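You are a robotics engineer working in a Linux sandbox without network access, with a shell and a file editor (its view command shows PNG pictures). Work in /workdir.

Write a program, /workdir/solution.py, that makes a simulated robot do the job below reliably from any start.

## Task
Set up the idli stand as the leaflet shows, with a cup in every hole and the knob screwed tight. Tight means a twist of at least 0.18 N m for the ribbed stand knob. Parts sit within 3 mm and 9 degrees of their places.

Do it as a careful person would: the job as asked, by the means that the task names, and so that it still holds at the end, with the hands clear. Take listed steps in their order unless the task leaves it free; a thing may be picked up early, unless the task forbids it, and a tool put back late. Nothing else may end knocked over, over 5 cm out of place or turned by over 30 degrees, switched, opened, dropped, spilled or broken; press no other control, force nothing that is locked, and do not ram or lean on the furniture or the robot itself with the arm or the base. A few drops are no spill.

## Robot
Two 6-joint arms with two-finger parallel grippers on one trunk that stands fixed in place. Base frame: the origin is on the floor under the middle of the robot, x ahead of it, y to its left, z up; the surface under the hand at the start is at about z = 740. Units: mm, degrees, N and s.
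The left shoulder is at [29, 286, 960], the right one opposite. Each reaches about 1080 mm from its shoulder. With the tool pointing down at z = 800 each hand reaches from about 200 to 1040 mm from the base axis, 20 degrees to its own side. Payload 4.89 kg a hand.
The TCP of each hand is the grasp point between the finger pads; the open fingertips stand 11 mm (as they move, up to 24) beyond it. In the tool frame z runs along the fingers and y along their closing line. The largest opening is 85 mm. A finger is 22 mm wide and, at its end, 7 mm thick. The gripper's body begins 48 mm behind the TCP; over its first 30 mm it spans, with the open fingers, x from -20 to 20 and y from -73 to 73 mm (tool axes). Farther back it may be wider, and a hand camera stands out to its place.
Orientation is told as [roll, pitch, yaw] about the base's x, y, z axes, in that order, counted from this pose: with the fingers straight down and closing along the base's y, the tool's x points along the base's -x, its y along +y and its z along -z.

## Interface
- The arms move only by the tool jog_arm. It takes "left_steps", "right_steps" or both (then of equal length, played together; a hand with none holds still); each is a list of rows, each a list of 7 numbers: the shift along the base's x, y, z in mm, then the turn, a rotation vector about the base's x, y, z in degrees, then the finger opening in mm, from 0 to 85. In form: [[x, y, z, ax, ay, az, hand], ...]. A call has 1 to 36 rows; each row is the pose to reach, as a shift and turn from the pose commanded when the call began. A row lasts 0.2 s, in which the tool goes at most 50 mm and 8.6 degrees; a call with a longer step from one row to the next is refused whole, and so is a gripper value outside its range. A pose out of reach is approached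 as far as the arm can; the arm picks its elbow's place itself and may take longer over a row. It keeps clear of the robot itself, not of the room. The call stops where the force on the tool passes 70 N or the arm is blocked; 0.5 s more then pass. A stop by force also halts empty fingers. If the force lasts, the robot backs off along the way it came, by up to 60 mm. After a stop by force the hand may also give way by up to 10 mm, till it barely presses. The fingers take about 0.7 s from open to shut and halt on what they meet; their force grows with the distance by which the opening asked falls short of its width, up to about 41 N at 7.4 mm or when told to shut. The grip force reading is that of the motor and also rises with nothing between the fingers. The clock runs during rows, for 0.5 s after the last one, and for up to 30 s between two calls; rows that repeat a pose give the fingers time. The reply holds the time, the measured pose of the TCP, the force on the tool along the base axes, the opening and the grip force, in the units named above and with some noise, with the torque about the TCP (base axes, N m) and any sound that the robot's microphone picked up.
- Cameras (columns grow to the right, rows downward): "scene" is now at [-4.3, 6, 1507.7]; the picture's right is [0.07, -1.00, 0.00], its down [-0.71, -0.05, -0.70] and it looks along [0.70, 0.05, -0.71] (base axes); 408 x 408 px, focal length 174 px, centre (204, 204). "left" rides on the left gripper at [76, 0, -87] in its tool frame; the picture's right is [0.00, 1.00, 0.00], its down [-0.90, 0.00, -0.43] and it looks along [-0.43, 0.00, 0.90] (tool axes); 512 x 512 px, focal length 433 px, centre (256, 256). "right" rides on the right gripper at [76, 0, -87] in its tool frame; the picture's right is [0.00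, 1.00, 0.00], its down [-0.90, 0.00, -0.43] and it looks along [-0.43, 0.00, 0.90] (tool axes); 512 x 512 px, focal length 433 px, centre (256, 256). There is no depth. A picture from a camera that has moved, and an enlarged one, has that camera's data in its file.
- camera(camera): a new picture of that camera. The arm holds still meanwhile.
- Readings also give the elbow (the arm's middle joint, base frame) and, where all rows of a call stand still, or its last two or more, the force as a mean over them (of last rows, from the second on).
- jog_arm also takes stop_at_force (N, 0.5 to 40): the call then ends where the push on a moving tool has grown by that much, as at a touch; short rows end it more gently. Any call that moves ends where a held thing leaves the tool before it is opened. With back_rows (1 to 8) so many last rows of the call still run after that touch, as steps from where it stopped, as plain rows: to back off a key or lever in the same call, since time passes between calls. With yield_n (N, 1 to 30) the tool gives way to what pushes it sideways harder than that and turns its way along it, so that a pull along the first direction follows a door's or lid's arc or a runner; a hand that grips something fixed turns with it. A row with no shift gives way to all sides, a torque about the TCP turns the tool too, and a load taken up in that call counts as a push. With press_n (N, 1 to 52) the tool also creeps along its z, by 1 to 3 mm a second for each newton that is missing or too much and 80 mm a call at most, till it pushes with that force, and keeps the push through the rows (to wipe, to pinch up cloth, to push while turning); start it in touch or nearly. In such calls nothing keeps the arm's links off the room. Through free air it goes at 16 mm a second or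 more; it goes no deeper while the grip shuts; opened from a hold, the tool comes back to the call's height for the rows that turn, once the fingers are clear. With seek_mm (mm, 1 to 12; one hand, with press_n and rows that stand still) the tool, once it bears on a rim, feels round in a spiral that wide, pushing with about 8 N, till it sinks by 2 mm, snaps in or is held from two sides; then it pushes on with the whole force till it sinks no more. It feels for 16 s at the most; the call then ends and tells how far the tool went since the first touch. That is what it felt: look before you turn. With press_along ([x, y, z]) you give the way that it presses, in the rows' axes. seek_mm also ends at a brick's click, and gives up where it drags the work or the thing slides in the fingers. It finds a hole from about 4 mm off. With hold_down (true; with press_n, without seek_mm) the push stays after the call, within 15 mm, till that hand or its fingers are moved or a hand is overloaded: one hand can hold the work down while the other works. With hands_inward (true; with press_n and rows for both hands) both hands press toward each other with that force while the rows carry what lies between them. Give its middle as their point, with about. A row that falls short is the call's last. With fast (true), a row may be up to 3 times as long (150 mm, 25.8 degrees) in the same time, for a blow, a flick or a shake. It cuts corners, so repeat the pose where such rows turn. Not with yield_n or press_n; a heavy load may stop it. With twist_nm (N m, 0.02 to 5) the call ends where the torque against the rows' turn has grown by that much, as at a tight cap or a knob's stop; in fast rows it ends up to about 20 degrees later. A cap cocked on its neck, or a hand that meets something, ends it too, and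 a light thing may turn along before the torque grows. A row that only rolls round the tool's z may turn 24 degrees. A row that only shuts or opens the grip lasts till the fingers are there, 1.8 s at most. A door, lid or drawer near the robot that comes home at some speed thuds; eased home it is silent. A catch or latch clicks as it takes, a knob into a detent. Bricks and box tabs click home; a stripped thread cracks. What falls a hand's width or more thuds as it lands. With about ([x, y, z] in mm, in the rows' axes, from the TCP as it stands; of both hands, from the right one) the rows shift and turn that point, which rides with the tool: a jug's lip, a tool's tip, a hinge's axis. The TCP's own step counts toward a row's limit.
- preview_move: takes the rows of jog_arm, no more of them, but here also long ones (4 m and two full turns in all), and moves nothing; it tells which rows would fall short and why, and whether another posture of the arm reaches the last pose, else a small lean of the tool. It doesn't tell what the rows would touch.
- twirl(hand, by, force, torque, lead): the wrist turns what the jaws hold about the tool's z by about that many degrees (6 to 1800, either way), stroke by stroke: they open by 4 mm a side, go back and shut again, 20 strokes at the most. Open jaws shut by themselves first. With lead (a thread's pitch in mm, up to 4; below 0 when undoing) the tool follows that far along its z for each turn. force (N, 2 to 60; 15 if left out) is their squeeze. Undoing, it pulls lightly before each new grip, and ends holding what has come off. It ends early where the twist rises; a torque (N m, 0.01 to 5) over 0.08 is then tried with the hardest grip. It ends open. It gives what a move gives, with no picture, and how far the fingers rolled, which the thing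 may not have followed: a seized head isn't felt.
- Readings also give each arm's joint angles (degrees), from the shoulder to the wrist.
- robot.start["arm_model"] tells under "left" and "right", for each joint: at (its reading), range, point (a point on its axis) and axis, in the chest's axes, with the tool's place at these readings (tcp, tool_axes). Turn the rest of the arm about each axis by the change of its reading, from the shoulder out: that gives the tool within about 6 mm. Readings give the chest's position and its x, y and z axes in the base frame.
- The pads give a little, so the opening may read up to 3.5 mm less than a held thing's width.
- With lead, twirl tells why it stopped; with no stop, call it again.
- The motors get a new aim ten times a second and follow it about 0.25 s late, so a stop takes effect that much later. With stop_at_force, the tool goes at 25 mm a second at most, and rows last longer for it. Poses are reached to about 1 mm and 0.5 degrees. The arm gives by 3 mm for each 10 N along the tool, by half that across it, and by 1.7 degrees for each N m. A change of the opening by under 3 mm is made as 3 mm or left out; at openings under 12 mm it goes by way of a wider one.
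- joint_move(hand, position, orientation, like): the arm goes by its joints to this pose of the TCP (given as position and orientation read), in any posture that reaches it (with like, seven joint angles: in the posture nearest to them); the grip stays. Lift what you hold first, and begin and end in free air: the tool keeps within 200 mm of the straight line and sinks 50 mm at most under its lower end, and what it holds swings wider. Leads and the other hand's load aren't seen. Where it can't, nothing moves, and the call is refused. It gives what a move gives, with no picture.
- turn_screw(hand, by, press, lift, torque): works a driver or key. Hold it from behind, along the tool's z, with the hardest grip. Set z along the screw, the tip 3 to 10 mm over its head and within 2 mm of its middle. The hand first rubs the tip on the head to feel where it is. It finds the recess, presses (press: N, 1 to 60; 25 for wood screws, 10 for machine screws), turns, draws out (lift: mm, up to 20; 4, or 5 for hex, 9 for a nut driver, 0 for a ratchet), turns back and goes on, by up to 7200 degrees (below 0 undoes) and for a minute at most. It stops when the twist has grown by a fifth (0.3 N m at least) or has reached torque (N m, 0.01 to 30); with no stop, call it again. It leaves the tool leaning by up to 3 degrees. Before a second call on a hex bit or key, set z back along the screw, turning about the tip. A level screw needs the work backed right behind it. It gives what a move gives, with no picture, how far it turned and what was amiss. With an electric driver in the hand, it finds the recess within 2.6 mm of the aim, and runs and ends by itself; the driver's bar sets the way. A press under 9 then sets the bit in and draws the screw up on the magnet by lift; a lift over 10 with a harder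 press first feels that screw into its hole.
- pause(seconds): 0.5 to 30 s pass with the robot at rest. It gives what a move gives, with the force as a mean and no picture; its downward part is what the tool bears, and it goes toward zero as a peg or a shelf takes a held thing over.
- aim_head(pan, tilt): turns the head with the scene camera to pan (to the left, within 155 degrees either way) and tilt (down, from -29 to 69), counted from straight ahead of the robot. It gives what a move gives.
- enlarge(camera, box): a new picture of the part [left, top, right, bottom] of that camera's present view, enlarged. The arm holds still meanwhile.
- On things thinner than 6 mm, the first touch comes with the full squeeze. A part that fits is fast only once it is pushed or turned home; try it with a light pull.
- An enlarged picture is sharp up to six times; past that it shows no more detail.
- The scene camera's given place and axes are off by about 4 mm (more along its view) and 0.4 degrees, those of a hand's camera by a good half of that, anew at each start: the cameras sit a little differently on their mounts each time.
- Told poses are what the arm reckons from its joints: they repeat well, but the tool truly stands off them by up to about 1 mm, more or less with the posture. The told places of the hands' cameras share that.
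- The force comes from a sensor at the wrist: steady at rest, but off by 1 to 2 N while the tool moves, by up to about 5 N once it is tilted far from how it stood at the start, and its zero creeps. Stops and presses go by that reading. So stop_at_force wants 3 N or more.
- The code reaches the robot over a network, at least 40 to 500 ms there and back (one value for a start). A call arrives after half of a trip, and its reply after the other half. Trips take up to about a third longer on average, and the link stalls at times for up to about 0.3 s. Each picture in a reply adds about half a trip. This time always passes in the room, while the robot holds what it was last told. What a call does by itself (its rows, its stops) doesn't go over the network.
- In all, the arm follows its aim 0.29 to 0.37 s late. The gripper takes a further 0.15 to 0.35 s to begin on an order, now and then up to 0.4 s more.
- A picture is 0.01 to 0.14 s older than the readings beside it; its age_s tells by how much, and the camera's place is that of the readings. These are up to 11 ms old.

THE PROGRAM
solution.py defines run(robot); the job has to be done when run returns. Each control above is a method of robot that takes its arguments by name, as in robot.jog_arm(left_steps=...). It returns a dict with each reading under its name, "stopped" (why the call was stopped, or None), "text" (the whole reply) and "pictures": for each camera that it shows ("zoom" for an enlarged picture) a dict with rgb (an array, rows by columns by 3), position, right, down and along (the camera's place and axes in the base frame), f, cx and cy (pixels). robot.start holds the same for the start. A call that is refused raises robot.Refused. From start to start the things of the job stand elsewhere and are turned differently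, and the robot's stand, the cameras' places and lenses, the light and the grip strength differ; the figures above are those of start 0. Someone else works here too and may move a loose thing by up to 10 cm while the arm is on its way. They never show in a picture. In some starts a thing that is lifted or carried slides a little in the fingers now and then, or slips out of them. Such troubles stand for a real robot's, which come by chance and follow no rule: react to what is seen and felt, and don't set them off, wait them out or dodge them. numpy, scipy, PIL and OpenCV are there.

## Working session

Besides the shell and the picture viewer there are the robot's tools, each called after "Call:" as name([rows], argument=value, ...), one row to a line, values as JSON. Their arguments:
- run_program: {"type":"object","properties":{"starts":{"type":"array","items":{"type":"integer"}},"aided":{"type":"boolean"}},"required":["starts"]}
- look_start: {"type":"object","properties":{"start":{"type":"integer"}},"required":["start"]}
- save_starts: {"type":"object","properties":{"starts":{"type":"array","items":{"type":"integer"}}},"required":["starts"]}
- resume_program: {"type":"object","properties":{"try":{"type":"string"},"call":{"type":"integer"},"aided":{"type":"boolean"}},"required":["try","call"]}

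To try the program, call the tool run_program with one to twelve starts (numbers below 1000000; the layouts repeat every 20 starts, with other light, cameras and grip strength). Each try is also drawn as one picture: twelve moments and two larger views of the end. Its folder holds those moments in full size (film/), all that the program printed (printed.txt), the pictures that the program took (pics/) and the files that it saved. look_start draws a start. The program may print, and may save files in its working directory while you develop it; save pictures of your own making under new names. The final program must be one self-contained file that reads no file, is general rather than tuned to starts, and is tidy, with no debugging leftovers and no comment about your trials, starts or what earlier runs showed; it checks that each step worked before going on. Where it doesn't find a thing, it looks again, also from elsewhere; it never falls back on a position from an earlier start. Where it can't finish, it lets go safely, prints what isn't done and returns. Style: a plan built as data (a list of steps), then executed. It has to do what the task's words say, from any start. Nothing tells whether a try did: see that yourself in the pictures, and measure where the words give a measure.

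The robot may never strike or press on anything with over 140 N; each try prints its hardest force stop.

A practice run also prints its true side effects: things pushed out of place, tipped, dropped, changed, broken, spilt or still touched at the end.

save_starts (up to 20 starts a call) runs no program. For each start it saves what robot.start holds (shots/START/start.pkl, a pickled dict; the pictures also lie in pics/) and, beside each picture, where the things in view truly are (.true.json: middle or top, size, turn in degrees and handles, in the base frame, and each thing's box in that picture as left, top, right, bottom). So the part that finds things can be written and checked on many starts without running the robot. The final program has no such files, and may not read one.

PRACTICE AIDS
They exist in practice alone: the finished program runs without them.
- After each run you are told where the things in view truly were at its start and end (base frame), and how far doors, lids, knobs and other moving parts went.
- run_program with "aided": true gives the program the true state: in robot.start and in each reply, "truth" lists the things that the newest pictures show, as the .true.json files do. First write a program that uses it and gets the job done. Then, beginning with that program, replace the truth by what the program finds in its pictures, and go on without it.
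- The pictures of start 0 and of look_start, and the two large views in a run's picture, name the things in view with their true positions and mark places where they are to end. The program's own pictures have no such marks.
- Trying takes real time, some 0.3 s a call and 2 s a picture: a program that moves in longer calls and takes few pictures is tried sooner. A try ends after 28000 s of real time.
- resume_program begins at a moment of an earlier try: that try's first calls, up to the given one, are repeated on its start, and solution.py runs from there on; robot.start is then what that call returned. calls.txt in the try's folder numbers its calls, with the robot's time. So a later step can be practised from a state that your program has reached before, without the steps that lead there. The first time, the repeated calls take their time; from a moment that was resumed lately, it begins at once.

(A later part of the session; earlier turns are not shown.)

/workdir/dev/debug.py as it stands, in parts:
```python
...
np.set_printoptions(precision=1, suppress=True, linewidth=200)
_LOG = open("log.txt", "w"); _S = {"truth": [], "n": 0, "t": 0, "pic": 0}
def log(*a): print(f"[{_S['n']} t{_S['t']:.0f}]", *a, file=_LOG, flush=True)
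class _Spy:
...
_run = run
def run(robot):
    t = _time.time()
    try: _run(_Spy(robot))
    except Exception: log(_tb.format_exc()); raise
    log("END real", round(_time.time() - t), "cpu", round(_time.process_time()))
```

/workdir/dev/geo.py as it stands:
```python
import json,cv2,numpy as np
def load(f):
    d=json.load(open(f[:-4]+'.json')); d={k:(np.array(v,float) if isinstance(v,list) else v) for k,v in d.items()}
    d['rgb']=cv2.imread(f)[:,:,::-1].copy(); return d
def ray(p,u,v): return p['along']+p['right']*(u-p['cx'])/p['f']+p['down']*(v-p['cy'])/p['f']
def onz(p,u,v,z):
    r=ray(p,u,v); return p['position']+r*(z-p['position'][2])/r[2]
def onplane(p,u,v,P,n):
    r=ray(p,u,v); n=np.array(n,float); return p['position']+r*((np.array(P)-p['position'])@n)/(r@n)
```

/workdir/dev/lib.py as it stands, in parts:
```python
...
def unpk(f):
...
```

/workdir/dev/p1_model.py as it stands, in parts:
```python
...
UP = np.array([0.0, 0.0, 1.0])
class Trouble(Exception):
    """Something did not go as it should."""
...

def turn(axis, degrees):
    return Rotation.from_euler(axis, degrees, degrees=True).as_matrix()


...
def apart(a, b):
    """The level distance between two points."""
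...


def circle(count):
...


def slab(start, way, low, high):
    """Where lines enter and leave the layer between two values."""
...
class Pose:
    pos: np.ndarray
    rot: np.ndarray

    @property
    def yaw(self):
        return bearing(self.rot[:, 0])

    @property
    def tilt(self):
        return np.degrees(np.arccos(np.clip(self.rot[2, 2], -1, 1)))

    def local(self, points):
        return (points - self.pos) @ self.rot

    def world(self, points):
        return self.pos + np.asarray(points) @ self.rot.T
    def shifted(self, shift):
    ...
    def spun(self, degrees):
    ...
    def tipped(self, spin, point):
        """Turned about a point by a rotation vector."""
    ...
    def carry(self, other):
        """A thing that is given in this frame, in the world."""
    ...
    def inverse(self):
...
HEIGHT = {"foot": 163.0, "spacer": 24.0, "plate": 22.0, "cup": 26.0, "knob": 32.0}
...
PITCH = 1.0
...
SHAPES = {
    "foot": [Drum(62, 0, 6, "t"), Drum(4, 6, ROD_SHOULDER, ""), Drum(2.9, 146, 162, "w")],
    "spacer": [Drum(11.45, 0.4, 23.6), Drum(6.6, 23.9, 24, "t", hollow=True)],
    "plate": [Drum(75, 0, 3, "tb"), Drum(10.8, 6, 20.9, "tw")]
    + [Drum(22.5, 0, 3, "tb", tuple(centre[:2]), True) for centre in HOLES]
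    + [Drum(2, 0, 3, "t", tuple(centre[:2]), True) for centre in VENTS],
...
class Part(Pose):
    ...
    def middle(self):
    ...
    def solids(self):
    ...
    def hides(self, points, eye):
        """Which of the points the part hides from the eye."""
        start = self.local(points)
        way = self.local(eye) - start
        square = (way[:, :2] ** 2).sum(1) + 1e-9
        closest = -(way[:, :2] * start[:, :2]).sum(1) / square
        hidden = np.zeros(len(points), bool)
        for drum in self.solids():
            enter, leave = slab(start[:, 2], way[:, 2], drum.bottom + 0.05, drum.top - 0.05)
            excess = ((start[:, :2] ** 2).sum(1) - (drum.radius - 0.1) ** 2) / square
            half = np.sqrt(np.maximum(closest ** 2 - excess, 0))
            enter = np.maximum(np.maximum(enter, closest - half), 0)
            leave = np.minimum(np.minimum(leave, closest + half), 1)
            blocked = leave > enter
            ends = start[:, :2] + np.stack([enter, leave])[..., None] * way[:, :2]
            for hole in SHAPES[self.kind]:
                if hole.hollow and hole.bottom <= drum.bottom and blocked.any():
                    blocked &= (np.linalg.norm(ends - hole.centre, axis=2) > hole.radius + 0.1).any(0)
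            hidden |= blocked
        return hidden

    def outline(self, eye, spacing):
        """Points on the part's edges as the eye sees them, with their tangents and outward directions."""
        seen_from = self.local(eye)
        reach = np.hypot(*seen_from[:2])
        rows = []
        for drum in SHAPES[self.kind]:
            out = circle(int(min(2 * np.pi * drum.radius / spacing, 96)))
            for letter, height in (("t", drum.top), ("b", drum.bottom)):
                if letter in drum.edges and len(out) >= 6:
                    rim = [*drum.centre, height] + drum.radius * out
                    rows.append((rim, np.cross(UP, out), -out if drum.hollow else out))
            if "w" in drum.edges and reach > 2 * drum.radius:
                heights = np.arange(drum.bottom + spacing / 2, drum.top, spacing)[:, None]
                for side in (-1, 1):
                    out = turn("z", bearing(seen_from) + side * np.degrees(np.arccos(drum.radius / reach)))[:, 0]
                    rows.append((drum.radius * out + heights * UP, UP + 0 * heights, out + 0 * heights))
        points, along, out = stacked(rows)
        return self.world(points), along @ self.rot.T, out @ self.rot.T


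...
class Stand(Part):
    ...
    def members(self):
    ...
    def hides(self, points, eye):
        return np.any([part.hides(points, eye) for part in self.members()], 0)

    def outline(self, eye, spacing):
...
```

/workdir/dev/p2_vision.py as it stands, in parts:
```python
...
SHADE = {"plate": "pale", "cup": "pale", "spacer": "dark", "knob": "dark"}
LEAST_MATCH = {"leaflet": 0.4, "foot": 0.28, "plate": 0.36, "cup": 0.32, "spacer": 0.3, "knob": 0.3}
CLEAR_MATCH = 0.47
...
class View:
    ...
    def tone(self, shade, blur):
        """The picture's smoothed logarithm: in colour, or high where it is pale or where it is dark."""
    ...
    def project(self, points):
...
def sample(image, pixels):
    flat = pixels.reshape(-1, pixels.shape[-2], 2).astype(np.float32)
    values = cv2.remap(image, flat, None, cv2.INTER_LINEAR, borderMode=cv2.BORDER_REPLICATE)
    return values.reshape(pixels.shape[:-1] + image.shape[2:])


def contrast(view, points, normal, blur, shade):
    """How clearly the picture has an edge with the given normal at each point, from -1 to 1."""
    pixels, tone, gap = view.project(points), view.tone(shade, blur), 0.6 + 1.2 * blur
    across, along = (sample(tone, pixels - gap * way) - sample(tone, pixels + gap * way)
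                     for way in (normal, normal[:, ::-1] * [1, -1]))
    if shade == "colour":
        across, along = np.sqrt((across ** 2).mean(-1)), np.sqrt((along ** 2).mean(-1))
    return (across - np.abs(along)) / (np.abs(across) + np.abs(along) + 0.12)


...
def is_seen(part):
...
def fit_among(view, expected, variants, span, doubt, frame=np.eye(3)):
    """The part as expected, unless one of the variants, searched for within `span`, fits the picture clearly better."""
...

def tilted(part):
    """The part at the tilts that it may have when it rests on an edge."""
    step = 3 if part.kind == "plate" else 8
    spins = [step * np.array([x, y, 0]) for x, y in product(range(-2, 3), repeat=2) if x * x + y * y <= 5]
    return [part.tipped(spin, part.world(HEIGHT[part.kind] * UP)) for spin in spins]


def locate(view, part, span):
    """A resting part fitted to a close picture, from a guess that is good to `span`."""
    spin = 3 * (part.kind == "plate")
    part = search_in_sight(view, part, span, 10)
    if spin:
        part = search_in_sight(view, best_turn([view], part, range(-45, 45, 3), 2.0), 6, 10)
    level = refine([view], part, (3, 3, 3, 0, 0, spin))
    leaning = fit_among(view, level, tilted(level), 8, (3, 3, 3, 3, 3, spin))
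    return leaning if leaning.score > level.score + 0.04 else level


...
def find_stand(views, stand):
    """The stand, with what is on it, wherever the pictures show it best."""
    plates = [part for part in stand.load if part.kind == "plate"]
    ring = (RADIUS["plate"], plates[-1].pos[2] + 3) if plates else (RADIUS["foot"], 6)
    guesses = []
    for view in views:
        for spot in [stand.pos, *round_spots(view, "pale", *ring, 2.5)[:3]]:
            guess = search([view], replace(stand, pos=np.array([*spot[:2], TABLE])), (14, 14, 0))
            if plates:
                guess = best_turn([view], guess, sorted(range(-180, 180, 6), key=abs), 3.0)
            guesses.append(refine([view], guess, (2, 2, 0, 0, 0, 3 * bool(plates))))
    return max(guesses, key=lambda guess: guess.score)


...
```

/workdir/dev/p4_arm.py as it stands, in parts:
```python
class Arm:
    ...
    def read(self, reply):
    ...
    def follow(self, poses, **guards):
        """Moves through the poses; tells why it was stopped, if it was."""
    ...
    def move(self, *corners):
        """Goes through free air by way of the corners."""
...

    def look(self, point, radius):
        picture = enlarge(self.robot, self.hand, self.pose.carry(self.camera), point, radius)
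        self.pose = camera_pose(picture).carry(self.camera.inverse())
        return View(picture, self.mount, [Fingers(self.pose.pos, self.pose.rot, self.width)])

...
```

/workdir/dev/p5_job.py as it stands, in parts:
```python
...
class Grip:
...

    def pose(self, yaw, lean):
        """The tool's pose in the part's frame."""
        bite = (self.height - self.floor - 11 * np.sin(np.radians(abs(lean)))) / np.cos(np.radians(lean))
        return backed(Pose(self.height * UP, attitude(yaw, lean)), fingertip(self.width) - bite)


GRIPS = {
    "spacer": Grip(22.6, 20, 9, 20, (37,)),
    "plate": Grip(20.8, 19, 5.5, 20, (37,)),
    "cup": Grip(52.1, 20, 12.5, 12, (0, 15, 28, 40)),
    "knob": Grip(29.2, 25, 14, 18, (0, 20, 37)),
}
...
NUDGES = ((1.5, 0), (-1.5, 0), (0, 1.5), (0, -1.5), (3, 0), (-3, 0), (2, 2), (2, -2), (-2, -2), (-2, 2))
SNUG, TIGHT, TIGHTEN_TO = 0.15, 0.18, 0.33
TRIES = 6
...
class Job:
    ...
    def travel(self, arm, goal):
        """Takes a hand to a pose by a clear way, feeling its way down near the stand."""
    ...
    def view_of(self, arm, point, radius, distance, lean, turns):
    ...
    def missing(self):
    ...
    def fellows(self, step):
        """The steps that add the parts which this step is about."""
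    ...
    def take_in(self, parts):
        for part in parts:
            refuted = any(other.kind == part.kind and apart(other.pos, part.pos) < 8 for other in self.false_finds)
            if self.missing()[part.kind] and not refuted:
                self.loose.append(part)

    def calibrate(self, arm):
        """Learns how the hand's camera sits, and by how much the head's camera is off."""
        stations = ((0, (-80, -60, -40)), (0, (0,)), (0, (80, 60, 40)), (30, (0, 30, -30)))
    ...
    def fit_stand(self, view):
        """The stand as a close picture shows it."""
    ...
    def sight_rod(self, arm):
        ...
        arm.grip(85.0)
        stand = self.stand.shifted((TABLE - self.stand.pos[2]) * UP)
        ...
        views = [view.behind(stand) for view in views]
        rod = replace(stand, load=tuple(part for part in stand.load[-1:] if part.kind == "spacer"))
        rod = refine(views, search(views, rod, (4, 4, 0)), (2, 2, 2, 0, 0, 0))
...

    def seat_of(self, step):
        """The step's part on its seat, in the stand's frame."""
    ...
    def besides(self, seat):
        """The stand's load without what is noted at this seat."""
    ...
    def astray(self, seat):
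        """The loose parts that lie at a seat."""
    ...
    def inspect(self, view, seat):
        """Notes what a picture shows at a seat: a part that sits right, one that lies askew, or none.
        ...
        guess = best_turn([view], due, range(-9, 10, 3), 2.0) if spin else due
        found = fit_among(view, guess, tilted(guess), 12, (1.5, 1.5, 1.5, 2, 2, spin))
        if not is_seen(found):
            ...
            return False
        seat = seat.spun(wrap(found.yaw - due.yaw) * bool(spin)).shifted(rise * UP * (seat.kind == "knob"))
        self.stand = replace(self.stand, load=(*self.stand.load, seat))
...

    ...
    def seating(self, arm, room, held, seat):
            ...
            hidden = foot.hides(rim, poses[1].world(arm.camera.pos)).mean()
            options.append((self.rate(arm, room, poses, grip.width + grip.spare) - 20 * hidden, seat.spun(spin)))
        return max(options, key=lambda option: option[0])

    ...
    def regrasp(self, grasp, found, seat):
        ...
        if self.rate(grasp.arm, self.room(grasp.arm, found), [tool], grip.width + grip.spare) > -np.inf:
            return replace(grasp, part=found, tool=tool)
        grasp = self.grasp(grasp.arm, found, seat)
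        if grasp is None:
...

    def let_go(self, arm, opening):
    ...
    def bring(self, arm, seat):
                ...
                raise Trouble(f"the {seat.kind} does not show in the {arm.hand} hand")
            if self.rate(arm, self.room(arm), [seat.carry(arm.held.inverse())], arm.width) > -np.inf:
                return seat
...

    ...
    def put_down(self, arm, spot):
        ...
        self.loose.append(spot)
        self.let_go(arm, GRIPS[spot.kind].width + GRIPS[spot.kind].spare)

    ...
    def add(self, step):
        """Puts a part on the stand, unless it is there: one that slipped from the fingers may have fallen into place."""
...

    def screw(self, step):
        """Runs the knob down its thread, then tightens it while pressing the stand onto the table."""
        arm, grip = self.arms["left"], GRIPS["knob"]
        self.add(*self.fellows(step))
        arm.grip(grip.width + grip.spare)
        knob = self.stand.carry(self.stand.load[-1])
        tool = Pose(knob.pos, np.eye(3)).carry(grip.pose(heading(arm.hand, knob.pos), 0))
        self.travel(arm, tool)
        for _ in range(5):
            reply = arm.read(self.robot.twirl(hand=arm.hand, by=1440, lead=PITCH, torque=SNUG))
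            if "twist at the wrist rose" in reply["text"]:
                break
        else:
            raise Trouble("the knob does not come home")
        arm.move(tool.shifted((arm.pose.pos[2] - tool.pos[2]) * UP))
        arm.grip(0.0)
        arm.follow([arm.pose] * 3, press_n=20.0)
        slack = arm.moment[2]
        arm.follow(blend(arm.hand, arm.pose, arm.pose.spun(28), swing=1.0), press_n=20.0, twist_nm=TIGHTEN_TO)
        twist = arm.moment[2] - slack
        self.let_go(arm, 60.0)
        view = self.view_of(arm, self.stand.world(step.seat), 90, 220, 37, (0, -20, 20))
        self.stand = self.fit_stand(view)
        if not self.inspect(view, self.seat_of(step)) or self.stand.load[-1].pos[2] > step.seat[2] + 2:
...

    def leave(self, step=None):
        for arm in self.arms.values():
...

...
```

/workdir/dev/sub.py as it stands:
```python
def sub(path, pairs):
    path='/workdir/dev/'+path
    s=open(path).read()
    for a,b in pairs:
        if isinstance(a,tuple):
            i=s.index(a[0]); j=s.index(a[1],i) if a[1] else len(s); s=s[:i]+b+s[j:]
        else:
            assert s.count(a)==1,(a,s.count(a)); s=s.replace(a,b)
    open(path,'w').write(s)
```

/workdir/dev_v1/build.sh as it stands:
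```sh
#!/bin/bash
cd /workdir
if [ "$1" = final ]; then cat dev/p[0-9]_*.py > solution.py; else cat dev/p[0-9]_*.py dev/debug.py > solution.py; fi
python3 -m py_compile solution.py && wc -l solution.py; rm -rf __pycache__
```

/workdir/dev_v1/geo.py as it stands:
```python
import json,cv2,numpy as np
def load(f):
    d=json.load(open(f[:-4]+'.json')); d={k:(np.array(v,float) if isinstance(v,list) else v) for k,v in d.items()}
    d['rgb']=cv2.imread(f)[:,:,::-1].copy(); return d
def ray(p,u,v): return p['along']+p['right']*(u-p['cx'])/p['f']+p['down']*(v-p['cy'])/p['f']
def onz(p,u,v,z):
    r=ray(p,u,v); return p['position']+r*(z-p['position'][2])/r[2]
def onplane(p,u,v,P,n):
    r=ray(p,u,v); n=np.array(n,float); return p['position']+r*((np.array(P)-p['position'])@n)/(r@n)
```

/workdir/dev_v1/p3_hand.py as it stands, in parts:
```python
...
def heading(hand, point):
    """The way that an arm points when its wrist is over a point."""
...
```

View /workdir/view/a.jpg

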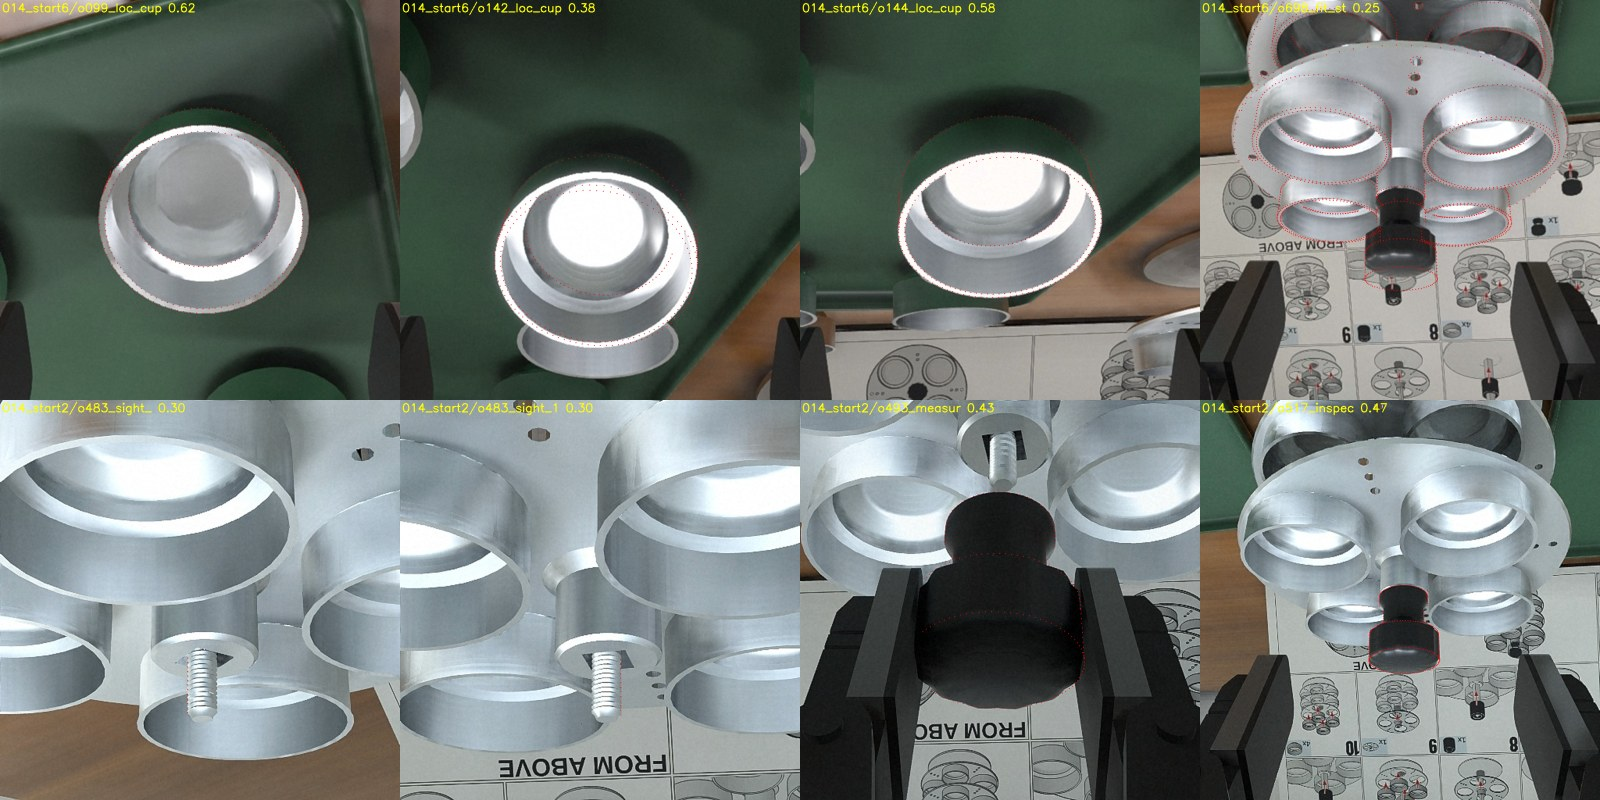

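```bash
cd /workdir; python3 - <<'E'
exec(open('dev/sub.py').read())
sub('p2_vision.py',[
('"foot": 0.28','"foot": 0.2'),
('sorted(range(-180, 180, 6), key=abs)','range(-45, 45, 6)'),
(('def tilted(part):','def locate('),'''def tilted(part, most):
    """The part at the tilts, up to about `most`, that it may have when it rests on an edge."""
    step = 3 if part.kind == "plate" else 9
    rings = [count * step * circle(6 * count) for count in range(1, 4) if count * step <= most]
    return [part.tipped(spin, part.world(HEIGHT[part.kind] * UP)) for spin in np.vstack([0 * UP, *rings])]


'''),
('tilted(level), 8','tilted(level, 27), 8'),
])
sub('p5_job.py',[
('SNUG, TIGHT, TIGHTEN_TO = 0.15, 0.18, 0.33','SNUG, TIGHT, HOLD_DOWN = 0.15, 0.3, 20.0'),
('''        for part in parts:
            refuted = any(other.kind == part.kind and apart(other.pos, part.pos) < 8 for other in self.false_finds)
            if self.missing()[part.kind] and not refuted:
                self.loose.append(part)
''','''        for part in parts:
            if self.missing()[part.kind] and not self.is_refuted(part):
                self.loose.append(part)

    def is_refuted(self, part):
        return any(other.kind == part.kind and apart(other.pos, part.pos) < 8 for other in self.false_finds)
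'''),
(('        found = fit_among(view, guess, tilted(guess)','        seat = seat.spun(wrap'),'''        found = fit_among(view, guess, tilted(guess, 9), 12, (1.5, 1.5, 1.5, 2, 2, spin))
        rise = found.middle[2] - due.middle[2]
        if not is_seen(found) or rise < (-11.0 if seat.kind == "knob" else -3.0):
            return False
        self.loose = [part for part in self.loose if part not in self.astray(due)]
        if apart(found.middle, due.middle) > 3.5 or rise > 3.0 or found.tilt > 5:
            self.loose += [] if self.is_refuted(found) else [found]
            return False
'''),
('load=tuple(part for part in stand.load[-1:] if part.kind == "spacer"))','load=tuple(part for part in stand.load if part.kind != "cup")[-1:])'),
('''[seat.carry(arm.held.inverse())], arm.width) > -np.inf:''','''[seat.carry(arm.held.inverse())], GRIPS[seat.kind].opening) > -np.inf:'''),
('''    def pose(self, yaw, lean):''','''    @property
    def opening(self):
        return self.width + self.spare

    def pose(self, yaw, lean):'''),
(('    def screw(self, step):','    def leave('),'''    def screw(self, step):
        """Runs the knob down its thread, then tightens it while pressing the stand onto the table."""
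        arm, grip = self.arms["left"], GRIPS["knob"]
        self.add(*self.fellows(step))
        arm.grip(grip.opening)
        knob = self.stand.carry(self.stand.load[-1])
        tool = Pose(knob.pos, np.eye(3)).carry(grip.pose(heading(arm.hand, knob.pos), 0))
        self.travel(arm, tool)
        arm.run_down()
        arm.move(tool.shifted((arm.pose.pos[2] - tool.pos[2]) * UP))
        twist = arm.tighten()
        self.let_go(arm, 60.0)
        home = self.seat_of(step)
        self.stand = replace(self.stand, load=(*self.besides(home), home))
        view = self.view_of(arm, self.stand.carry(home).middle, 90, 220, 37, (0, -20, 20))
        self.stand = self.fit_stand(view)
        if not self.inspect(view, home) or self.stand.load[-1].pos[2] > home.pos[2] + 2:
            raise Trouble("the knob does not sit on the top plate")
        if twist < TIGHT:
            raise Trouble("the knob is not tight")
        print(f"The knob holds a twist of {twist:.2f} N m.")

'''),
])
s=open('dev/p5_job.py').read()
s=s.replace('GRIPS[spot.kind].width + GRIPS[spot.kind].spare','GRIPS[spot.kind].opening').replace('grip.width + grip.spare','grip.opening')
open('dev/p5_job.py','w').write(s)
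sub('p4_arm.py',[
('''    def look(self, point, radius):''','''    def run_down(self):
        """Twirls what stands between the fingers down its thread till it is snug."""
        for _ in range(5):
            reply = self.read(self.robot.twirl(hand=self.hand, by=1440, lead=PITCH, torque=SNUG))
            if "twist at the wrist rose" in reply["text"]:
                return
        raise Trouble("the knob does not come home")

    def tighten(self):
        """Grips, presses down and turns on in small steps till the steady twist is enough; gives that twist."""
        slack, twist = self.moment[2], 0.0
        self.grip(0.0)
        self.follow([self.pose] * 3, press_n=HOLD_DOWN)
        for _ in range(20):
            self.follow([self.pose.spun(3)] * 3, press_n=HOLD_DOWN)
            before, twist = twist, self.moment[2] - slack
            if min(before, twist) >= TIGHT:
                break
        return min(before, twist)

    def look(self, point, radius):'''),
])
sub('debug.py',[
('''    try: _run(_Spy(robot))
''','''    import cProfile, pstats; pr = cProfile.Profile(_time.process_time)
    try:
        _S.get("prof") and pr.enable()
        _run(_Spy(robot))
'''),
('''    log("END real"''','''    if _S.get("prof"): pr.disable(); pr.dump_stats("prof.out")
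    log("END real"'''),
('''            return r
        return call''','''            if "press_n" in kw: log("   press", r[h + "_position"], r[h + "_orientation"], "F", r[h + "_force"], "M", r[h + "_moment"])
            return r
        return call'''),
('"pic": 0}','"pic": 0, "prof": 0}'),
])
E
dev/build.sh; python3 - <<'E'
import collections,re
for s in (2,15):
    L=[l.split() for l in open(f'/workdir/runs/014_start{s}/calls.txt')]
    print(L[:2])
E
grep "STEP" runs/014_start2/log.txt | cut -c1-90
```

```text
1575 solution.py
[['1', '1.2', 's', 'jog_arm'], ['2', '3.4', 's', 'jog_arm']]
[['1', '1.2', 's', 'jog_arm'], ['2', '4.1', 's', 'jog_arm']]
[0 t0] STEP slide spacer 1 down the rod cpu 0
[65 t149] STEP slide plate 1 down the rod cpu 20
[97 t216] STEP set cup 1 into plate 1 cpu 30
[117 t255] STEP set cup 2 into plate 1 cpu 35
[137 t303] STEP set cup 3 into plate 1 cpu 44
[156 t342] STEP set cup 4 into plate 1 cpu 52
[177 t397] STEP check the cups of plate 1 cpu 64
[182 t410] STEP slide spacer 2 down the rod cpu 75
[214 t481] STEP slide plate 2 down the rod cpu 81
[245 t544] STEP set cup 1 into plate 2 cpu 93
[265 t593] STEP set cup 2 into plate 2 cpu 106
[285 t640] STEP set cup 3 into plate 2 cpu 114
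[304 t681] STEP set cup 4 into plate 2 cpu 122
[324 t729] STEP check the cups of plate 2 cpu 128
[328 t735] STEP slide spacer 3 down the rod cpu 141
[359 t804] STEP slide plate 3 down the rod cpu 146
[389 t866] STEP set cup 1 into plate 3 cpu 163
[409 t914] STEP set cup 2 into plate 3 cpu 169
[428 t956] STEP set cup 3 into plate 3 cpu 178
[447 t994] STEP set cup 4 into plate 3 cpu 185
[469 t1052] STEP check the cups of plate 3 cpu 192
[473 t1059] STEP set the knob on the rod's thread cpu 209
[502 t1134] STEP screw the knob tight cpu 219
```

```bash
cd /workdir; cat > dev/t12.py <<'E'
import sys; sys.path.insert(0,'/workdir/dev')
exec(open('/workdir/dev/lib.py').read())
import cProfile,pstats
v,p=unpk('/workdir/runs/014_start2/o473_inspec.pkl')
st=[s for s in v.screens if isinstance(s,Stand)][0]
def a():
    fit_among(v,p.shifted([3,0,0]),tilted(p,9),12,(1.5,1.5,1.5,2,2,0))
v2,st2=unpk('/workdir/runs/014_start2/o473_fit_st.pkl')
class J: stand=st2
def b(): Job.fit_stand(J,v2)
for f in (a,b):
    pr=cProfile.Profile(); pr.enable(); f(); pr.disable(); pstats.Stats(pr).sort_stats('cumtime').print_stats(12)
E
python3 dev/t12.py | grep -v "^$" | cut -c1-140
```

```text
         166740 function calls (166000 primitive calls) in 1.687 seconds
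   Ordered by: cumulative time
   List reduced from 167 to 12 due to restriction <12>
   ncalls  tottime  percall  cumtime  percall filename:lineno(function)
        1    0.000    0.000    1.687    1.687 /workdir/dev/t12.py:6(a)
        1    0.000    0.000    1.686    1.686 /workdir/dev/p2_vision.py:192(fit_among)
 1120/616    0.001    0.000    1.275    0.002 {built-in method builtins.sorted}
        8    0.000    0.000    1.221    0.153 /workdir/dev/p2_vision.py:196(<genexpr>)
        7    0.001    0.000    1.221    0.174 /workdir/dev/p2_vision.py:130(search_in_sight)
       14    0.089    0.006    1.216    0.087 /workdir/dev/p2_vision.py:112(search)
       33    0.051    0.002    0.989    0.030 /workdir/dev/p2_vision.py:94(contrast)
       63    0.005    0.000    0.528    0.008 /workdir/dev/p2_vision.py:77(edges)
       63    0.006    0.000    0.460    0.007 /workdir/dev/p2_vision.py:70(shows)
    16871    0.418    0.000    0.418    0.000 {method 'reduce' of 'numpy.ufunc' objects}
        5    0.007    0.001    0.411    0.082 /workdir/dev/p2_vision.py:172(refine)
       99    0.077    0.001    0.396    0.004 /workdir/dev/p2_vision.py:97(<genexpr>)
         753789 function calls (751261 primitive calls) in 5.050 seconds
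   Ordered by: cumulative time
   List reduced from 179 to 12 due to restriction <12>
   ncalls  tottime  percall  cumtime  percall filename:lineno(function)
        1    0.000    0.000    5.050    5.050 /workdir/dev/t12.py:10(b)
        1    0.000    0.000    5.050    5.050 /workdir/dev/p5_job.py:208(fit_stand)
       39    0.013    0.000    4.200    0.108 /workdir/dev/p2_vision.py:77(edges)
       39    0.016    0.000    3.629    0.093 /workdir/dev/p2_vision.py:70(shows)
       39    0.004    0.000    3.335    0.086 /workdir/dev/p1_model.py:234(hides)
      741    1.227    0.002    3.319    0.004 /workdir/dev/p1_model.py:178(hides)
4925/2405    0.001    0.000    2.223    0.001 {built-in method builtins.max}
       20    0.000    0.000    2.219    0.111 /workdir/dev/p2_vision.py:104(match)
    17234    2.135    0.000    2.135    0.000 {method 'reduce' of 'numpy.ufunc' objects}
       30    0.001    0.000    2.044    0.068 {built-in method builtins.sum}
        2    0.000    0.000    2.017    1.009 /workdir/dev/p2_vision.py:139(best_turn)
       18    0.000    0.000    2.014    0.112 /workdir/dev/p2_vision.py:141(<lambda>)
```

```bash
cd /workdir; python3 - <<'E'
exec(open('dev/sub.py').read())
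sub('p1_model.py',[
('''def turn(axis, degrees):''','''def dot(a, b):
    return np.einsum("...i,...i", a, b)


def turn(axis, degrees):'''),
(('        square = (way[:, :2] ** 2).sum(1) + 1e-9','    def outline(self, eye, spacing):'),'''        square = dot(way[:, :2], way[:, :2]) + 1e-9
        closest = -dot(way[:, :2], start[:, :2]) / square
        passing = dot(start[:, :2], start[:, :2]) / square - closest ** 2
        hidden = np.zeros(len(points), bool)
        for drum in self.solids():
            enter, leave = slab(start[:, 2], way[:, 2], drum.bottom + 0.05, drum.top - 0.05)
            half = np.sqrt(np.maximum((drum.radius - 0.1) ** 2 / square - passing, 0))
            enter = np.maximum(np.maximum(enter, closest - half), 0)
            leave = np.minimum(np.minimum(leave, closest + half), 1)
            hit = np.flatnonzero(leave > enter)
            for hole in SHAPES[self.kind]:
                if hole.hollow and hole.bottom <= drum.bottom and hole.radius > 5 and len(hit):
                    ends = start[hit, :2] + np.stack([enter[hit], leave[hit]])[..., None] * way[hit, :2] - hole.centre
                    hit = hit[np.maximum(*dot(ends, ends)) > (hole.radius + 0.1) ** 2]
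            hidden[hit] = True
        return hidden

'''),
('''        return np.any([part.hides(points, eye) for part in self.members()], 0)
''','''        hidden = np.zeros(len(points), bool)
        for part in reversed(self.members()):
            hidden[~hidden] = part.hides(points[~hidden], eye)
        return hidden
'''),
])
sub('p2_vision.py',[
('np.sqrt((across ** 2).mean(-1)), np.sqrt((along ** 2).mean(-1))','np.sqrt(dot(across, across) / 3), np.sqrt(dot(along, along) / 3)'),
('''    pixels, tone, gap = view.project(points), view.tone(shade, blur), 0.6 + 1.2 * blur
    across, along = (sample(tone, pixels - gap * way) - sample(tone, pixels + gap * way)
                     for way in (normal, normal[:, ::-1] * [1, -1]))''','''    pixels, tone = view.project(points).astype(np.float32), view.tone(shade, blur)
    gaps = ((0.6 + 1.2 * blur) * np.array([normal, normal[:, ::-1] * [1, -1]])).astype(np.float32)
    across, along = (sample(tone, pixels - gap) - sample(tone, pixels + gap) for gap in gaps)'''),
('.astype(np.float32)\n    values = cv2.remap','.astype(np.float32, copy=False)\n    values = cv2.remap'),
])
E
python3 dev/t12.py | grep -v "^$" | cut -c1-140; dev/build.sh
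```

```text
         159651 function calls (158911 primitive calls) in 1.278 seconds
   Ordered by: cumulative time
   List reduced from 173 to 12 due to restriction <12>
   ncalls  tottime  percall  cumtime  percall filename:lineno(function)
        1    0.000    0.000    1.277    1.277 /workdir/dev/t12.py:6(a)
        1    0.000    0.000    1.277    1.277 /workdir/dev/p2_vision.py:192(fit_among)
 1120/616    0.001    0.000    1.044    0.002 {built-in method builtins.sorted}
        8    0.000    0.000    1.007    0.126 /workdir/dev/p2_vision.py:196(<genexpr>)
        7    0.001    0.000    1.007    0.144 /workdir/dev/p2_vision.py:130(search_in_sight)
       14    0.090    0.006    1.002    0.072 /workdir/dev/p2_vision.py:112(search)
       33    0.035    0.001    0.833    0.025 /workdir/dev/p2_vision.py:94(contrast)
       99    0.079    0.001    0.361    0.004 /workdir/dev/p2_vision.py:98(<genexpr>)
      405    0.291    0.001    0.291    0.001 /workdir/dev/p2_vision.py:56(project)
      222    0.003    0.000    0.291    0.001 /workdir/dev/p2_vision.py:88(sample)
       63    0.005    0.000    0.289    0.005 /workdir/dev/p2_vision.py:77(edges)
      222    0.285    0.001    0.285    0.001 {remap}
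         728097 function calls (725569 primitive calls) in 1.954 seconds
   Ordered by: cumulative time
   List reduced from 188 to 12 due to restriction <12>
   ncalls  tottime  percall  cumtime  percall filename:lineno(function)
        1    0.000    0.000    1.954    1.954 /workdir/dev/t12.py:10(b)
        1    0.000    0.000    1.954    1.954 /workdir/dev/p5_job.py:208(fit_stand)
       39    0.011    0.000    1.182    0.030 /workdir/dev/p2_vision.py:77(edges)
        4    0.049    0.012    0.852    0.213 /workdir/dev/p2_vision.py:112(search)
4925/2405    0.001    0.000    0.663    0.000 {built-in method builtins.max}
       20    0.000    0.000    0.657    0.033 /workdir/dev/p2_vision.py:104(match)
       39    0.013    0.000    0.638    0.016 /workdir/dev/p2_vision.py:70(shows)
       27    0.023    0.001    0.636    0.024 /workdir/dev/p2_vision.py:94(contrast)
       30    0.002    0.000    0.630    0.021 {built-in method builtins.sum}
        2    0.000    0.000    0.601    0.300 /workdir/dev/p2_vision.py:139(best_turn)
       18    0.000    0.000    0.596    0.033 /workdir/dev/p2_vision.py:141(<lambda>)
       39    0.008    0.000    0.521    0.013 /workdir/dev/p1_model.py:244(outline)
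1582 solution.py
```

Call:
run_program(starts=[1,3,4,5,7,8])

```text
start 1: the program ran to its end; ended at 1612 s after 734 calls; force stops 0; side effects: none; picture: runs/015_start1/film.png
truly, at the start (base frame, mm): idli stand foot middle [700.0, 60.0, 821.0], turned 39.0 degrees; four-hole steamer plate middle [621.0, 435.0, 755.0], turned -90.0 degrees; idli cup middle [597.0, -96.0, 757.0], turned -91.0 degrees; idli cup middle [595.0, -182.0, 757.0], turned -91.0 degrees; idli cup middle [594.0, -268.0, 757.0], turned -91.0 degrees; idli cup middle [593.0, -354.0, 757.0], turned -91.0 degrees; black spacer middle [769.0, 366.0, 756.0], turned 66.0 degrees; four-hole steamer plate middle [621.0, 251.0, 755.0], turned -90.0 degrees; idli cup middle [683.0, -97.0, 757.0], turned -91.0 degrees; idli cup middle [697.0, -173.0, 757.0], turned -171.0 degrees; idli cup middle [696.0, -266.0, 757.0], turned 83.0 degrees; idli cup middle [679.0, -355.0, 757.0], turned -91.0 degrees; black spacer middle [761.0, 471.0, 756.0], turned 73.0 degrees; four-hole steamer plate middle [805.0, 251.0, 755.0], turned -90.0 degrees; idli cup middle [769.0, -98.0, 757.0], turned -91.0 degrees; idli cup middle [857.0, -159.0, 753.0], turned 139.0 degrees
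truly, at the end (base frame, mm): idli stand foot middle [702.0, 65.0, 821.0], turned 35.0 degrees; four-hole steamer plate middle [702.0, 65.0, 833.0], turned -147.0 degrees; idli cup middle [692.0, 20.0, 874.0], turned -38.0 degrees; idli cup middle [657.0, 76.0, 874.0], turned 72.0 degrees; idli cup middle [692.0, 19.0, 828.0], turned -17.0 degrees; black spacer middle [703.0, 65.0, 810.0], turned 36.0 degrees; four-hole steamer plate middle [702.0, 65.0, 787.0], turned -146.0 degrees; idli cup middle [713.0, 111.0, 874.0], turned -28.0 degrees; idli cup middle [748.0, 54.0, 874.0], turned 153.0 degrees; idli cup middle [712.0, 111.0, 828.0], turned 156.0 degrees; idli cup middle [656.0, 75.0, 782.0], turned -35.0 degrees; black spacer middle [701.0, 65.0, 764.0], turned 35.0 degrees; four-hole steamer plate middle [702.0, 65.0, 879.0], turned -148.0 degrees; idli cup middle [657.0, 75.0, 828.0], turned -58.0 degrees; ribbed stand knob middle [702.0, 65.0, 906.0], turned -54.0 degrees
slide plate 1 down the rod: the fingers did not close on the plate
screw the knob tight: the left hand did not arrive (it fell short)
screw the knob tight: the left hand did not arrive (it fell short)
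screw the knob tight: the left hand did not arrive (it fell short)
screw the knob tight: the left hand did not arrive (it fell short)
screw the knob tight: the left hand did not arrive (it fell short)
screw the knob tight: the left hand did not arrive (it fell short)
Not done: screw the knob tight; draw the hands clear

start 3: the program ran to its end; ended at 1638 s after 640 calls; force stops 0; side effects: none; picture: runs/015_start3/film.png
truly, at the start (base frame, mm): idli stand foot middle [828.0, 52.0, 821.0], turned -107.0 degrees; four-hole steamer plate middle [671.0, 435.0, 755.0], turned -90.0 degrees; idli cup middle [663.0, -100.0, 757.0], turned -92.0 degrees; idli cup middle [661.0, -186.0, 757.0], turned -92.0 degrees; idli cup middle [659.0, -272.0, 757.0], turned -92.0 degrees; idli cup middle [656.0, -358.0, 757.0], turned -92.0 degrees; four-hole steamer plate middle [671.0, 251.0, 755.0], turned -90.0 degrees; idli cup middle [749.0, -102.0, 757.0], turned -92.0 degrees; idli cup middle [848.0, -192.0, 757.0], turned -153.0 degrees; idli cup middle [745.0, -274.0, 757.0], turned -92.0 degrees; idli cup middle [742.0, -360.0, 757.0], turned -92.0 degrees; four-hole steamer plate middle [855.0, 251.0, 755.0], turned -90.0 degrees; idli cup middle [835.0, -104.0, 757.0], turned -92.0 degrees; idli cup middle [955.0, -205.0, 753.0], turned 106.0 degrees; idli cup middle [745.0, -198.0, 757.0], turned -173.0 degrees; idli cup middle [855.0, -342.0, 757.0], turned 133.0 degrees
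truly, at the end (base frame, mm): idli stand foot middle [828.0, 52.0, 821.0], turned -108.0 degrees; four-hole steamer plate middle [828.0, 52.0, 787.0], turned -109.0 degrees; idli cup middle [787.0, 31.0, 874.0], turned -60.0 degrees; idli cup middle [786.0, 31.0, 828.0], turned -61.0 degrees; four-hole steamer plate middle [828.0, 52.0, 833.0], turned -109.0 degrees; idli cup middle [850.0, 10.0, 874.0], turned -119.0 degrees; idli cup middle [808.0, 94.0, 828.0], turned -172.0 degrees; four-hole steamer plate middle [828.0, 52.0, 879.0], turned -109.0 degrees; idli cup middle [870.0, 72.0, 874.0], turned -81.0 degrees; idli cup middle [787.0, 32.0, 782.0], turned 128.0 degrees; idli cup middle [807.0, 94.0, 874.0], turned 168.0 degrees; idli cup middle [808.0, 95.0, 782.0], turned 124.0 degrees; ribbed stand knob middle [828.0, 52.0, 906.0], turned -140.0 degrees
screw the knob tight: the left hand did not arrive (it fell short)
screw the knob tight: the left hand did not arrive (it fell short)
screw the knob tight: the left hand did not arrive (it fell short)
screw the knob tight: the left hand did not arrive (it fell short)
screw the knob tight: the left hand did not arrive (it fell short)
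screw the knob tight: the left hand did not arrive (it fell short)
Not done: screw the knob tight; draw the hands clear

start 4: the program ran to its end; ended at 1490 s after 685 calls; force stops 0; side effects: none; picture: runs/015_start4/film.png
truly, at the start (base frame, mm): idli stand foot middle [623.0, 114.0, 821.0], turned 174.0 degrees; black spacer middle [649.0, 501.0, 756.0], turned -49.0 degrees; four-hole steamer plate middle [521.0, 485.0, 755.0], turned -90.0 degrees; idli cup middle [470.0, -51.0, 757.0], turned -86.0 degrees; idli cup middle [476.0, -137.0, 757.0], turned -86.0 degrees; idli cup middle [483.0, -223.0, 757.0], turned -86.0 degrees; idli cup middle [489.0, -309.0, 757.0], turned -86.0 degrees; black spacer middle [691.0, 443.0, 756.0], turned 91.0 degrees; four-hole steamer plate middle [521.0, 301.0, 755.0], turned -90.0 degrees; idli cup middle [556.0, -45.0, 757.0], turned -86.0 degrees; idli cup middle [580.0, -168.0, 757.0], turned -180.0 degrees; idli cup middle [763.0, -119.0, 753.0], turned 46.0 degrees; idli cup middle [575.0, -302.0, 757.0], turned -86.0 degrees; black spacer middle [833.0, 476.0, 752.0], turned -169.0 degrees; four-hole steamer plate middle [705.0, 301.0, 755.0], turned -90.0 degrees; idli cup middle [669.0, -41.0, 757.0], turned 86.0 degrees
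truly, at the end (base frame, mm): idli stand foot middle [623.0, 113.0, 821.0], turned 173.0 degrees; black spacer middle [624.0, 113.0, 764.0], turned -88.0 degrees; four-hole steamer plate middle [624.0, 113.0, 787.0], turned 172.0 degrees; idli cup middle [652.0, 77.0, 874.0], turned -164.0 degrees; idli cup middle [595.0, 150.0, 874.0], turned 28.0 degrees; black spacer middle [624.0, 113.0, 810.0], turned 61.0 degrees; four-hole steamer plate middle [623.0, 114.0, 833.0], turned -100.0 degrees; idli cup middle [585.0, 85.0, 874.0], turned 127.0 degrees; idli cup middle [585.0, 87.0, 828.0], turned -149.0 degrees; idli cup middle [586.0, 85.0, 782.0], turned 77.0 degrees; idli cup middle [596.0, 151.0, 782.0], turned -84.0 degrees; black spacer middle [623.0, 114.0, 856.0], turned 161.0 degrees; four-hole steamer plate middle [623.0, 114.0, 879.0], turned -98.0 degrees; idli cup middle [661.0, 143.0, 874.0], turned 98.0 degrees; idli cup middle [596.0, 152.0, 828.0], turned -96.0 degrees; ribbed stand knob middle [623.0, 113.0, 906.0], turned 118.0 degrees
screw the knob tight: the left hand did not arrive (it fell short)
screw the knob tight: the stand is not where it was
screw the knob tight: the left hand did not arrive (it fell short)
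screw the knob tight: the left hand did not arrive (it fell short)
screw the knob tight: the left hand did not arrive (it fell short)
screw the knob tight: the stand is not where it was
Not done: screw the knob tight; draw the hands clear

start 5: the program ran to its end; ended at 1538 s after 649 calls; force stops 0; side effects: none; picture: runs/015_start5/film.png
truly, at the start (base frame, mm): idli stand foot middle [623.0, 102.0, 821.0], turned -13.0 degrees; black spacer middle [878.0, 472.0, 752.0], turned -120.0 degrees; four-hole steamer plate middle [500.0, 486.0, 755.0], turned -90.0 degrees; idli cup middle [478.0, -40.0, 757.0], turned -90.0 degrees; idli cup middle [478.0, -126.0, 757.0], turned -90.0 degrees; idli cup middle [477.0, -212.0, 757.0], turned -90.0 degrees; idli cup middle [477.0, -298.0, 757.0], turned -90.0 degrees; black spacer middle [838.0, 410.0, 752.0], turned -64.0 degrees; four-hole steamer plate middle [498.0, 302.0, 755.0], turned -90.0 degrees; idli cup middle [564.0, -40.0, 757.0], turned -90.0 degrees; idli cup middle [780.0, -232.0, 753.0], turned 13.0 degrees; idli cup middle [557.0, -106.0, 757.0], turned 0.0 degrees; idli cup middle [563.0, -298.0, 757.0], turned -90.0 degrees; black spacer middle [679.0, 428.0, 756.0], turned -77.0 degrees; four-hole steamer plate middle [682.0, 300.0, 755.0], turned -90.0 degrees; idli cup middle [756.0, -39.0, 753.0], turned 93.0 degrees
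truly, at the end (base frame, mm): idli stand foot middle [624.0, 102.0, 821.0], turned -13.0 degrees; black spacer middle [624.0, 102.0, 856.0], turned -153.0 degrees; four-hole steamer plate middle [624.0, 102.0, 787.0], turned 167.0 degrees; idli cup middle [650.0, 62.0, 874.0], turned 5.0 degrees; idli cup middle [600.0, 142.0, 874.0], turned 17.0 degrees; idli cup middle [585.0, 79.0, 828.0], turned -65.0 degrees; black spacer middle [625.0, 102.0, 810.0], turned -98.0 degrees; four-hole steamer plate middle [624.0, 102.0, 833.0], turned -105.0 degrees; idli cup middle [585.0, 78.0, 874.0], turned -73.0 degrees; idli cup middle [663.0, 127.0, 874.0], turned -2.0 degrees; idli cup middle [586.0, 77.0, 782.0], turned -53.0 degrees; black spacer middle [624.0, 101.0, 764.0], turned -109.0 degrees; four-hole steamer plate middle [624.0, 102.0, 879.0], turned -103.0 degrees; idli cup middle [601.0, 143.0, 828.0], turned 69.0 degrees; idli cup middle [600.0, 142.0, 782.0], turned -89.0 degrees; ribbed stand knob middle [624.0, 102.0, 906.0], turned 151.0 degrees
slide plate 2 down the rod: the plate is not where it was seen
screw the knob tight: the left hand did not arrive (it fell short)
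screw the knob tight: the left hand did not arrive (it fell short)
screw the knob tight: the left hand did not arrive (it fell short)
screw the knob tight: the stand is not where it was
screw the knob tight: the left hand did not arrive (it fell short)
screw the knob tight: the left hand did not arrive (it fell short)
Not done: screw the knob tight; draw the hands clear

start 7: the program ran to its end; ended at 2182 s after 882 calls; force stops 0; side effects: none; picture: runs/015_start7/film.png
truly, at the start (base frame, mm): idli stand foot middle [768.0, 55.0, 821.0], turned -87.0 degrees; black spacer middle [1004.0, 362.0, 752.0], turned 93.0 degrees; four-hole steamer plate middle [671.0, 435.0, 755.0], turned -90.0 degrees; idli cup middle [651.0, -102.0, 757.0], turned -92.0 degrees; idli cup middle [648.0, -188.0, 757.0], turned -92.0 degrees; idli cup middle [646.0, -274.0, 757.0], turned -92.0 degrees; idli cup middle [644.0, -360.0, 757.0], turned -92.0 degrees; four-hole steamer plate middle [671.0, 251.0, 755.0], turned -90.0 degrees; idli cup middle [737.0, -105.0, 757.0], turned -92.0 degrees; idli cup middle [734.0, -191.0, 757.0], turned -92.0 degrees; idli cup middle [903.0, -175.0, 753.0], turned 153.0 degrees; idli cup middle [730.0, -363.0, 757.0], turned -92.0 degrees; black spacer middle [846.0, 392.0, 756.0], turned -14.0 degrees; four-hole steamer plate middle [855.0, 251.0, 755.0], turned -90.0 degrees; idli cup middle [823.0, -107.0, 757.0], turned -92.0 degrees; idli cup middle [744.0, -272.0, 757.0], turned 62.0 degrees
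truly, at the end (base frame, mm): idli stand foot middle [768.0, 56.0, 821.0], turned -87.0 degrees; black spacer middle [768.0, 55.0, 856.0], turned 76.0 degrees; four-hole steamer plate middle [768.0, 56.0, 787.0], turned -87.0 degrees; idli cup middle [737.0, 21.0, 874.0], turned 151.0 degrees; idli cup middle [799.0, 89.0, 874.0], turned -59.0 degrees; four-hole steamer plate middle [768.0, 56.0, 833.0], turned -86.0 degrees; idli cup middle [733.0, 87.0, 874.0], turned 42.0 degrees; idli cup middle [736.0, 21.0, 782.0], turned -173.0 degrees; idli cup middle [733.0, 86.0, 782.0], turned -68.0 degrees; black spacer middle [767.0, 56.0, 764.0], turned -39.0 degrees; four-hole steamer plate middle [768.0, 55.0, 879.0], turned -87.0 degrees; idli cup middle [736.0, 20.0, 828.0], turned -58.0 degrees; idli cup middle [732.0, 86.0, 828.0], turned 69.0 degrees; idli cup middle [894.0, -291.0, 755.0], turned -113.0 degrees; ribbed stand knob middle [816.0, 453.0, 760.0], turned 25.0 degrees
slide spacer 1 down the rod: the spacer is not where it was seen
set cup 2 into plate 1: the cup is not where it was seen
set cup 4 into plate 3: no cup is found
set cup 4 into plate 3: no cup is found
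set cup 4 into plate 3: no cup is found
set cup 4 into plate 3: no cup is found
set cup 4 into plate 3: no cup is found
set cup 4 into plate 3: no cup is found
Not done: set cup 4 into plate 3; check the cups of plate 3; set the knob on the rod's thread; screw the knob tight; draw the hands clear

start 8: the program ran to its end; ended at 524 s after 233 calls; force stops 0; side effects: none; picture: runs/015_start8/film.png
truly, at the start (base frame, mm): idli stand foot middle [827.0, 61.0, 821.0], turned 129.0 degrees; black spacer middle [799.0, 426.0, 756.0], turned -110.0 degrees; four-hole steamer plate middle [671.0, 435.0, 755.0], turned -90.0 degrees; idli cup middle [646.0, -100.0, 757.0], turned -93.0 degrees; idli cup middle [642.0, -186.0, 757.0], turned -93.0 degrees; idli cup middle [637.0, -272.0, 757.0], turned -93.0 degrees; idli cup middle [633.0, -358.0, 757.0], turned -93.0 degrees; four-hole steamer plate middle [671.0, 251.0, 755.0], turned -90.0 degrees; idli cup middle [732.0, -105.0, 757.0], turned -93.0 degrees; idli cup middle [727.0, -191.0, 757.0], turned -93.0 degrees; idli cup middle [706.0, -284.0, 757.0], turned -94.0 degrees; idli cup middle [718.0, -362.0, 757.0], turned -93.0 degrees; four-hole steamer plate middle [855.0, 251.0, 755.0], turned -90.0 degrees; idli cup middle [816.0, -88.0, 757.0], turned 7.0 degrees; idli cup middle [813.0, -195.0, 757.0], turned -93.0 degrees; idli cup middle [916.0, -129.0, 753.0], turned -138.0 degrees
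truly, at the end (base frame, mm): idli stand foot middle [827.0, 61.0, 821.0], turned 129.0 degrees; black spacer middle [827.0, 61.0, 764.0], turned -132.0 degrees; four-hole steamer plate middle [827.0, 61.0, 787.0], turned -142.0 degrees; idli cup middle [645.0, -98.0, 757.0], turned -90.0 degrees; idli cup middle [642.0, -186.0, 757.0], turned -93.0 degrees; idli cup middle [637.0, -272.0, 757.0], turned -93.0 degrees; idli cup middle [633.0, -358.0, 757.0], turned -93.0 degrees; four-hole steamer plate middle [671.0, 251.0, 755.0], turned -90.0 degrees; idli cup middle [732.0, -105.0, 757.0], turned -93.0 degrees; idli cup middle [728.0, -191.0, 757.0], turned -93.0 degrees; idli cup middle [706.0, -284.0, 757.0], turned -94.0 degrees; idli cup middle [718.0, -362.0, 757.0], turned -93.0 degrees; four-hole steamer plate middle [855.0, 251.0, 755.0], turned -90.0 degrees; idli cup middle [816.0, -88.0, 757.0], turned 7.0 degrees; idli cup middle [813.0, -195.0, 757.0], turned -93.0 degrees; idli cup middle [916.0, -129.0, 753.0], turned -138.0 degrees
set cup 1 into plate 1: the left hand has no clear way
set cup 1 into plate 1: the left hand has no clear way
set cup 1 into plate 1: the left hand has no clear way
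set cup 1 into plate 1: the left hand has no clear way
set cup 1 into plate 1: the left hand has no clear way
set cup 1 into plate 1: the left hand has no clear way
Not done: set cup 1 into plate 1; set cup 2 into plate 1; set cup 3 into plate 1; set cup 4 into plate 1; check the cups of plate 1; slide spacer 2 down the rod; slide plate 2 down the rod; set cup 1 into plate 2; set cup 2 into plate 2; set cup 3 into plate 2; set cup 4 into plate 2; check the cups of plate 2; slide spacer 3 down the rod; slide plate 3 down the rod; set cup 1 into plate 3; set cup 2 into plate 3; set cup 3 into plate 3; set cup 4 into plate 3; check the cups of plate 3; set the knob on the rod's thread; screw the knob tight; draw the hands clear
```

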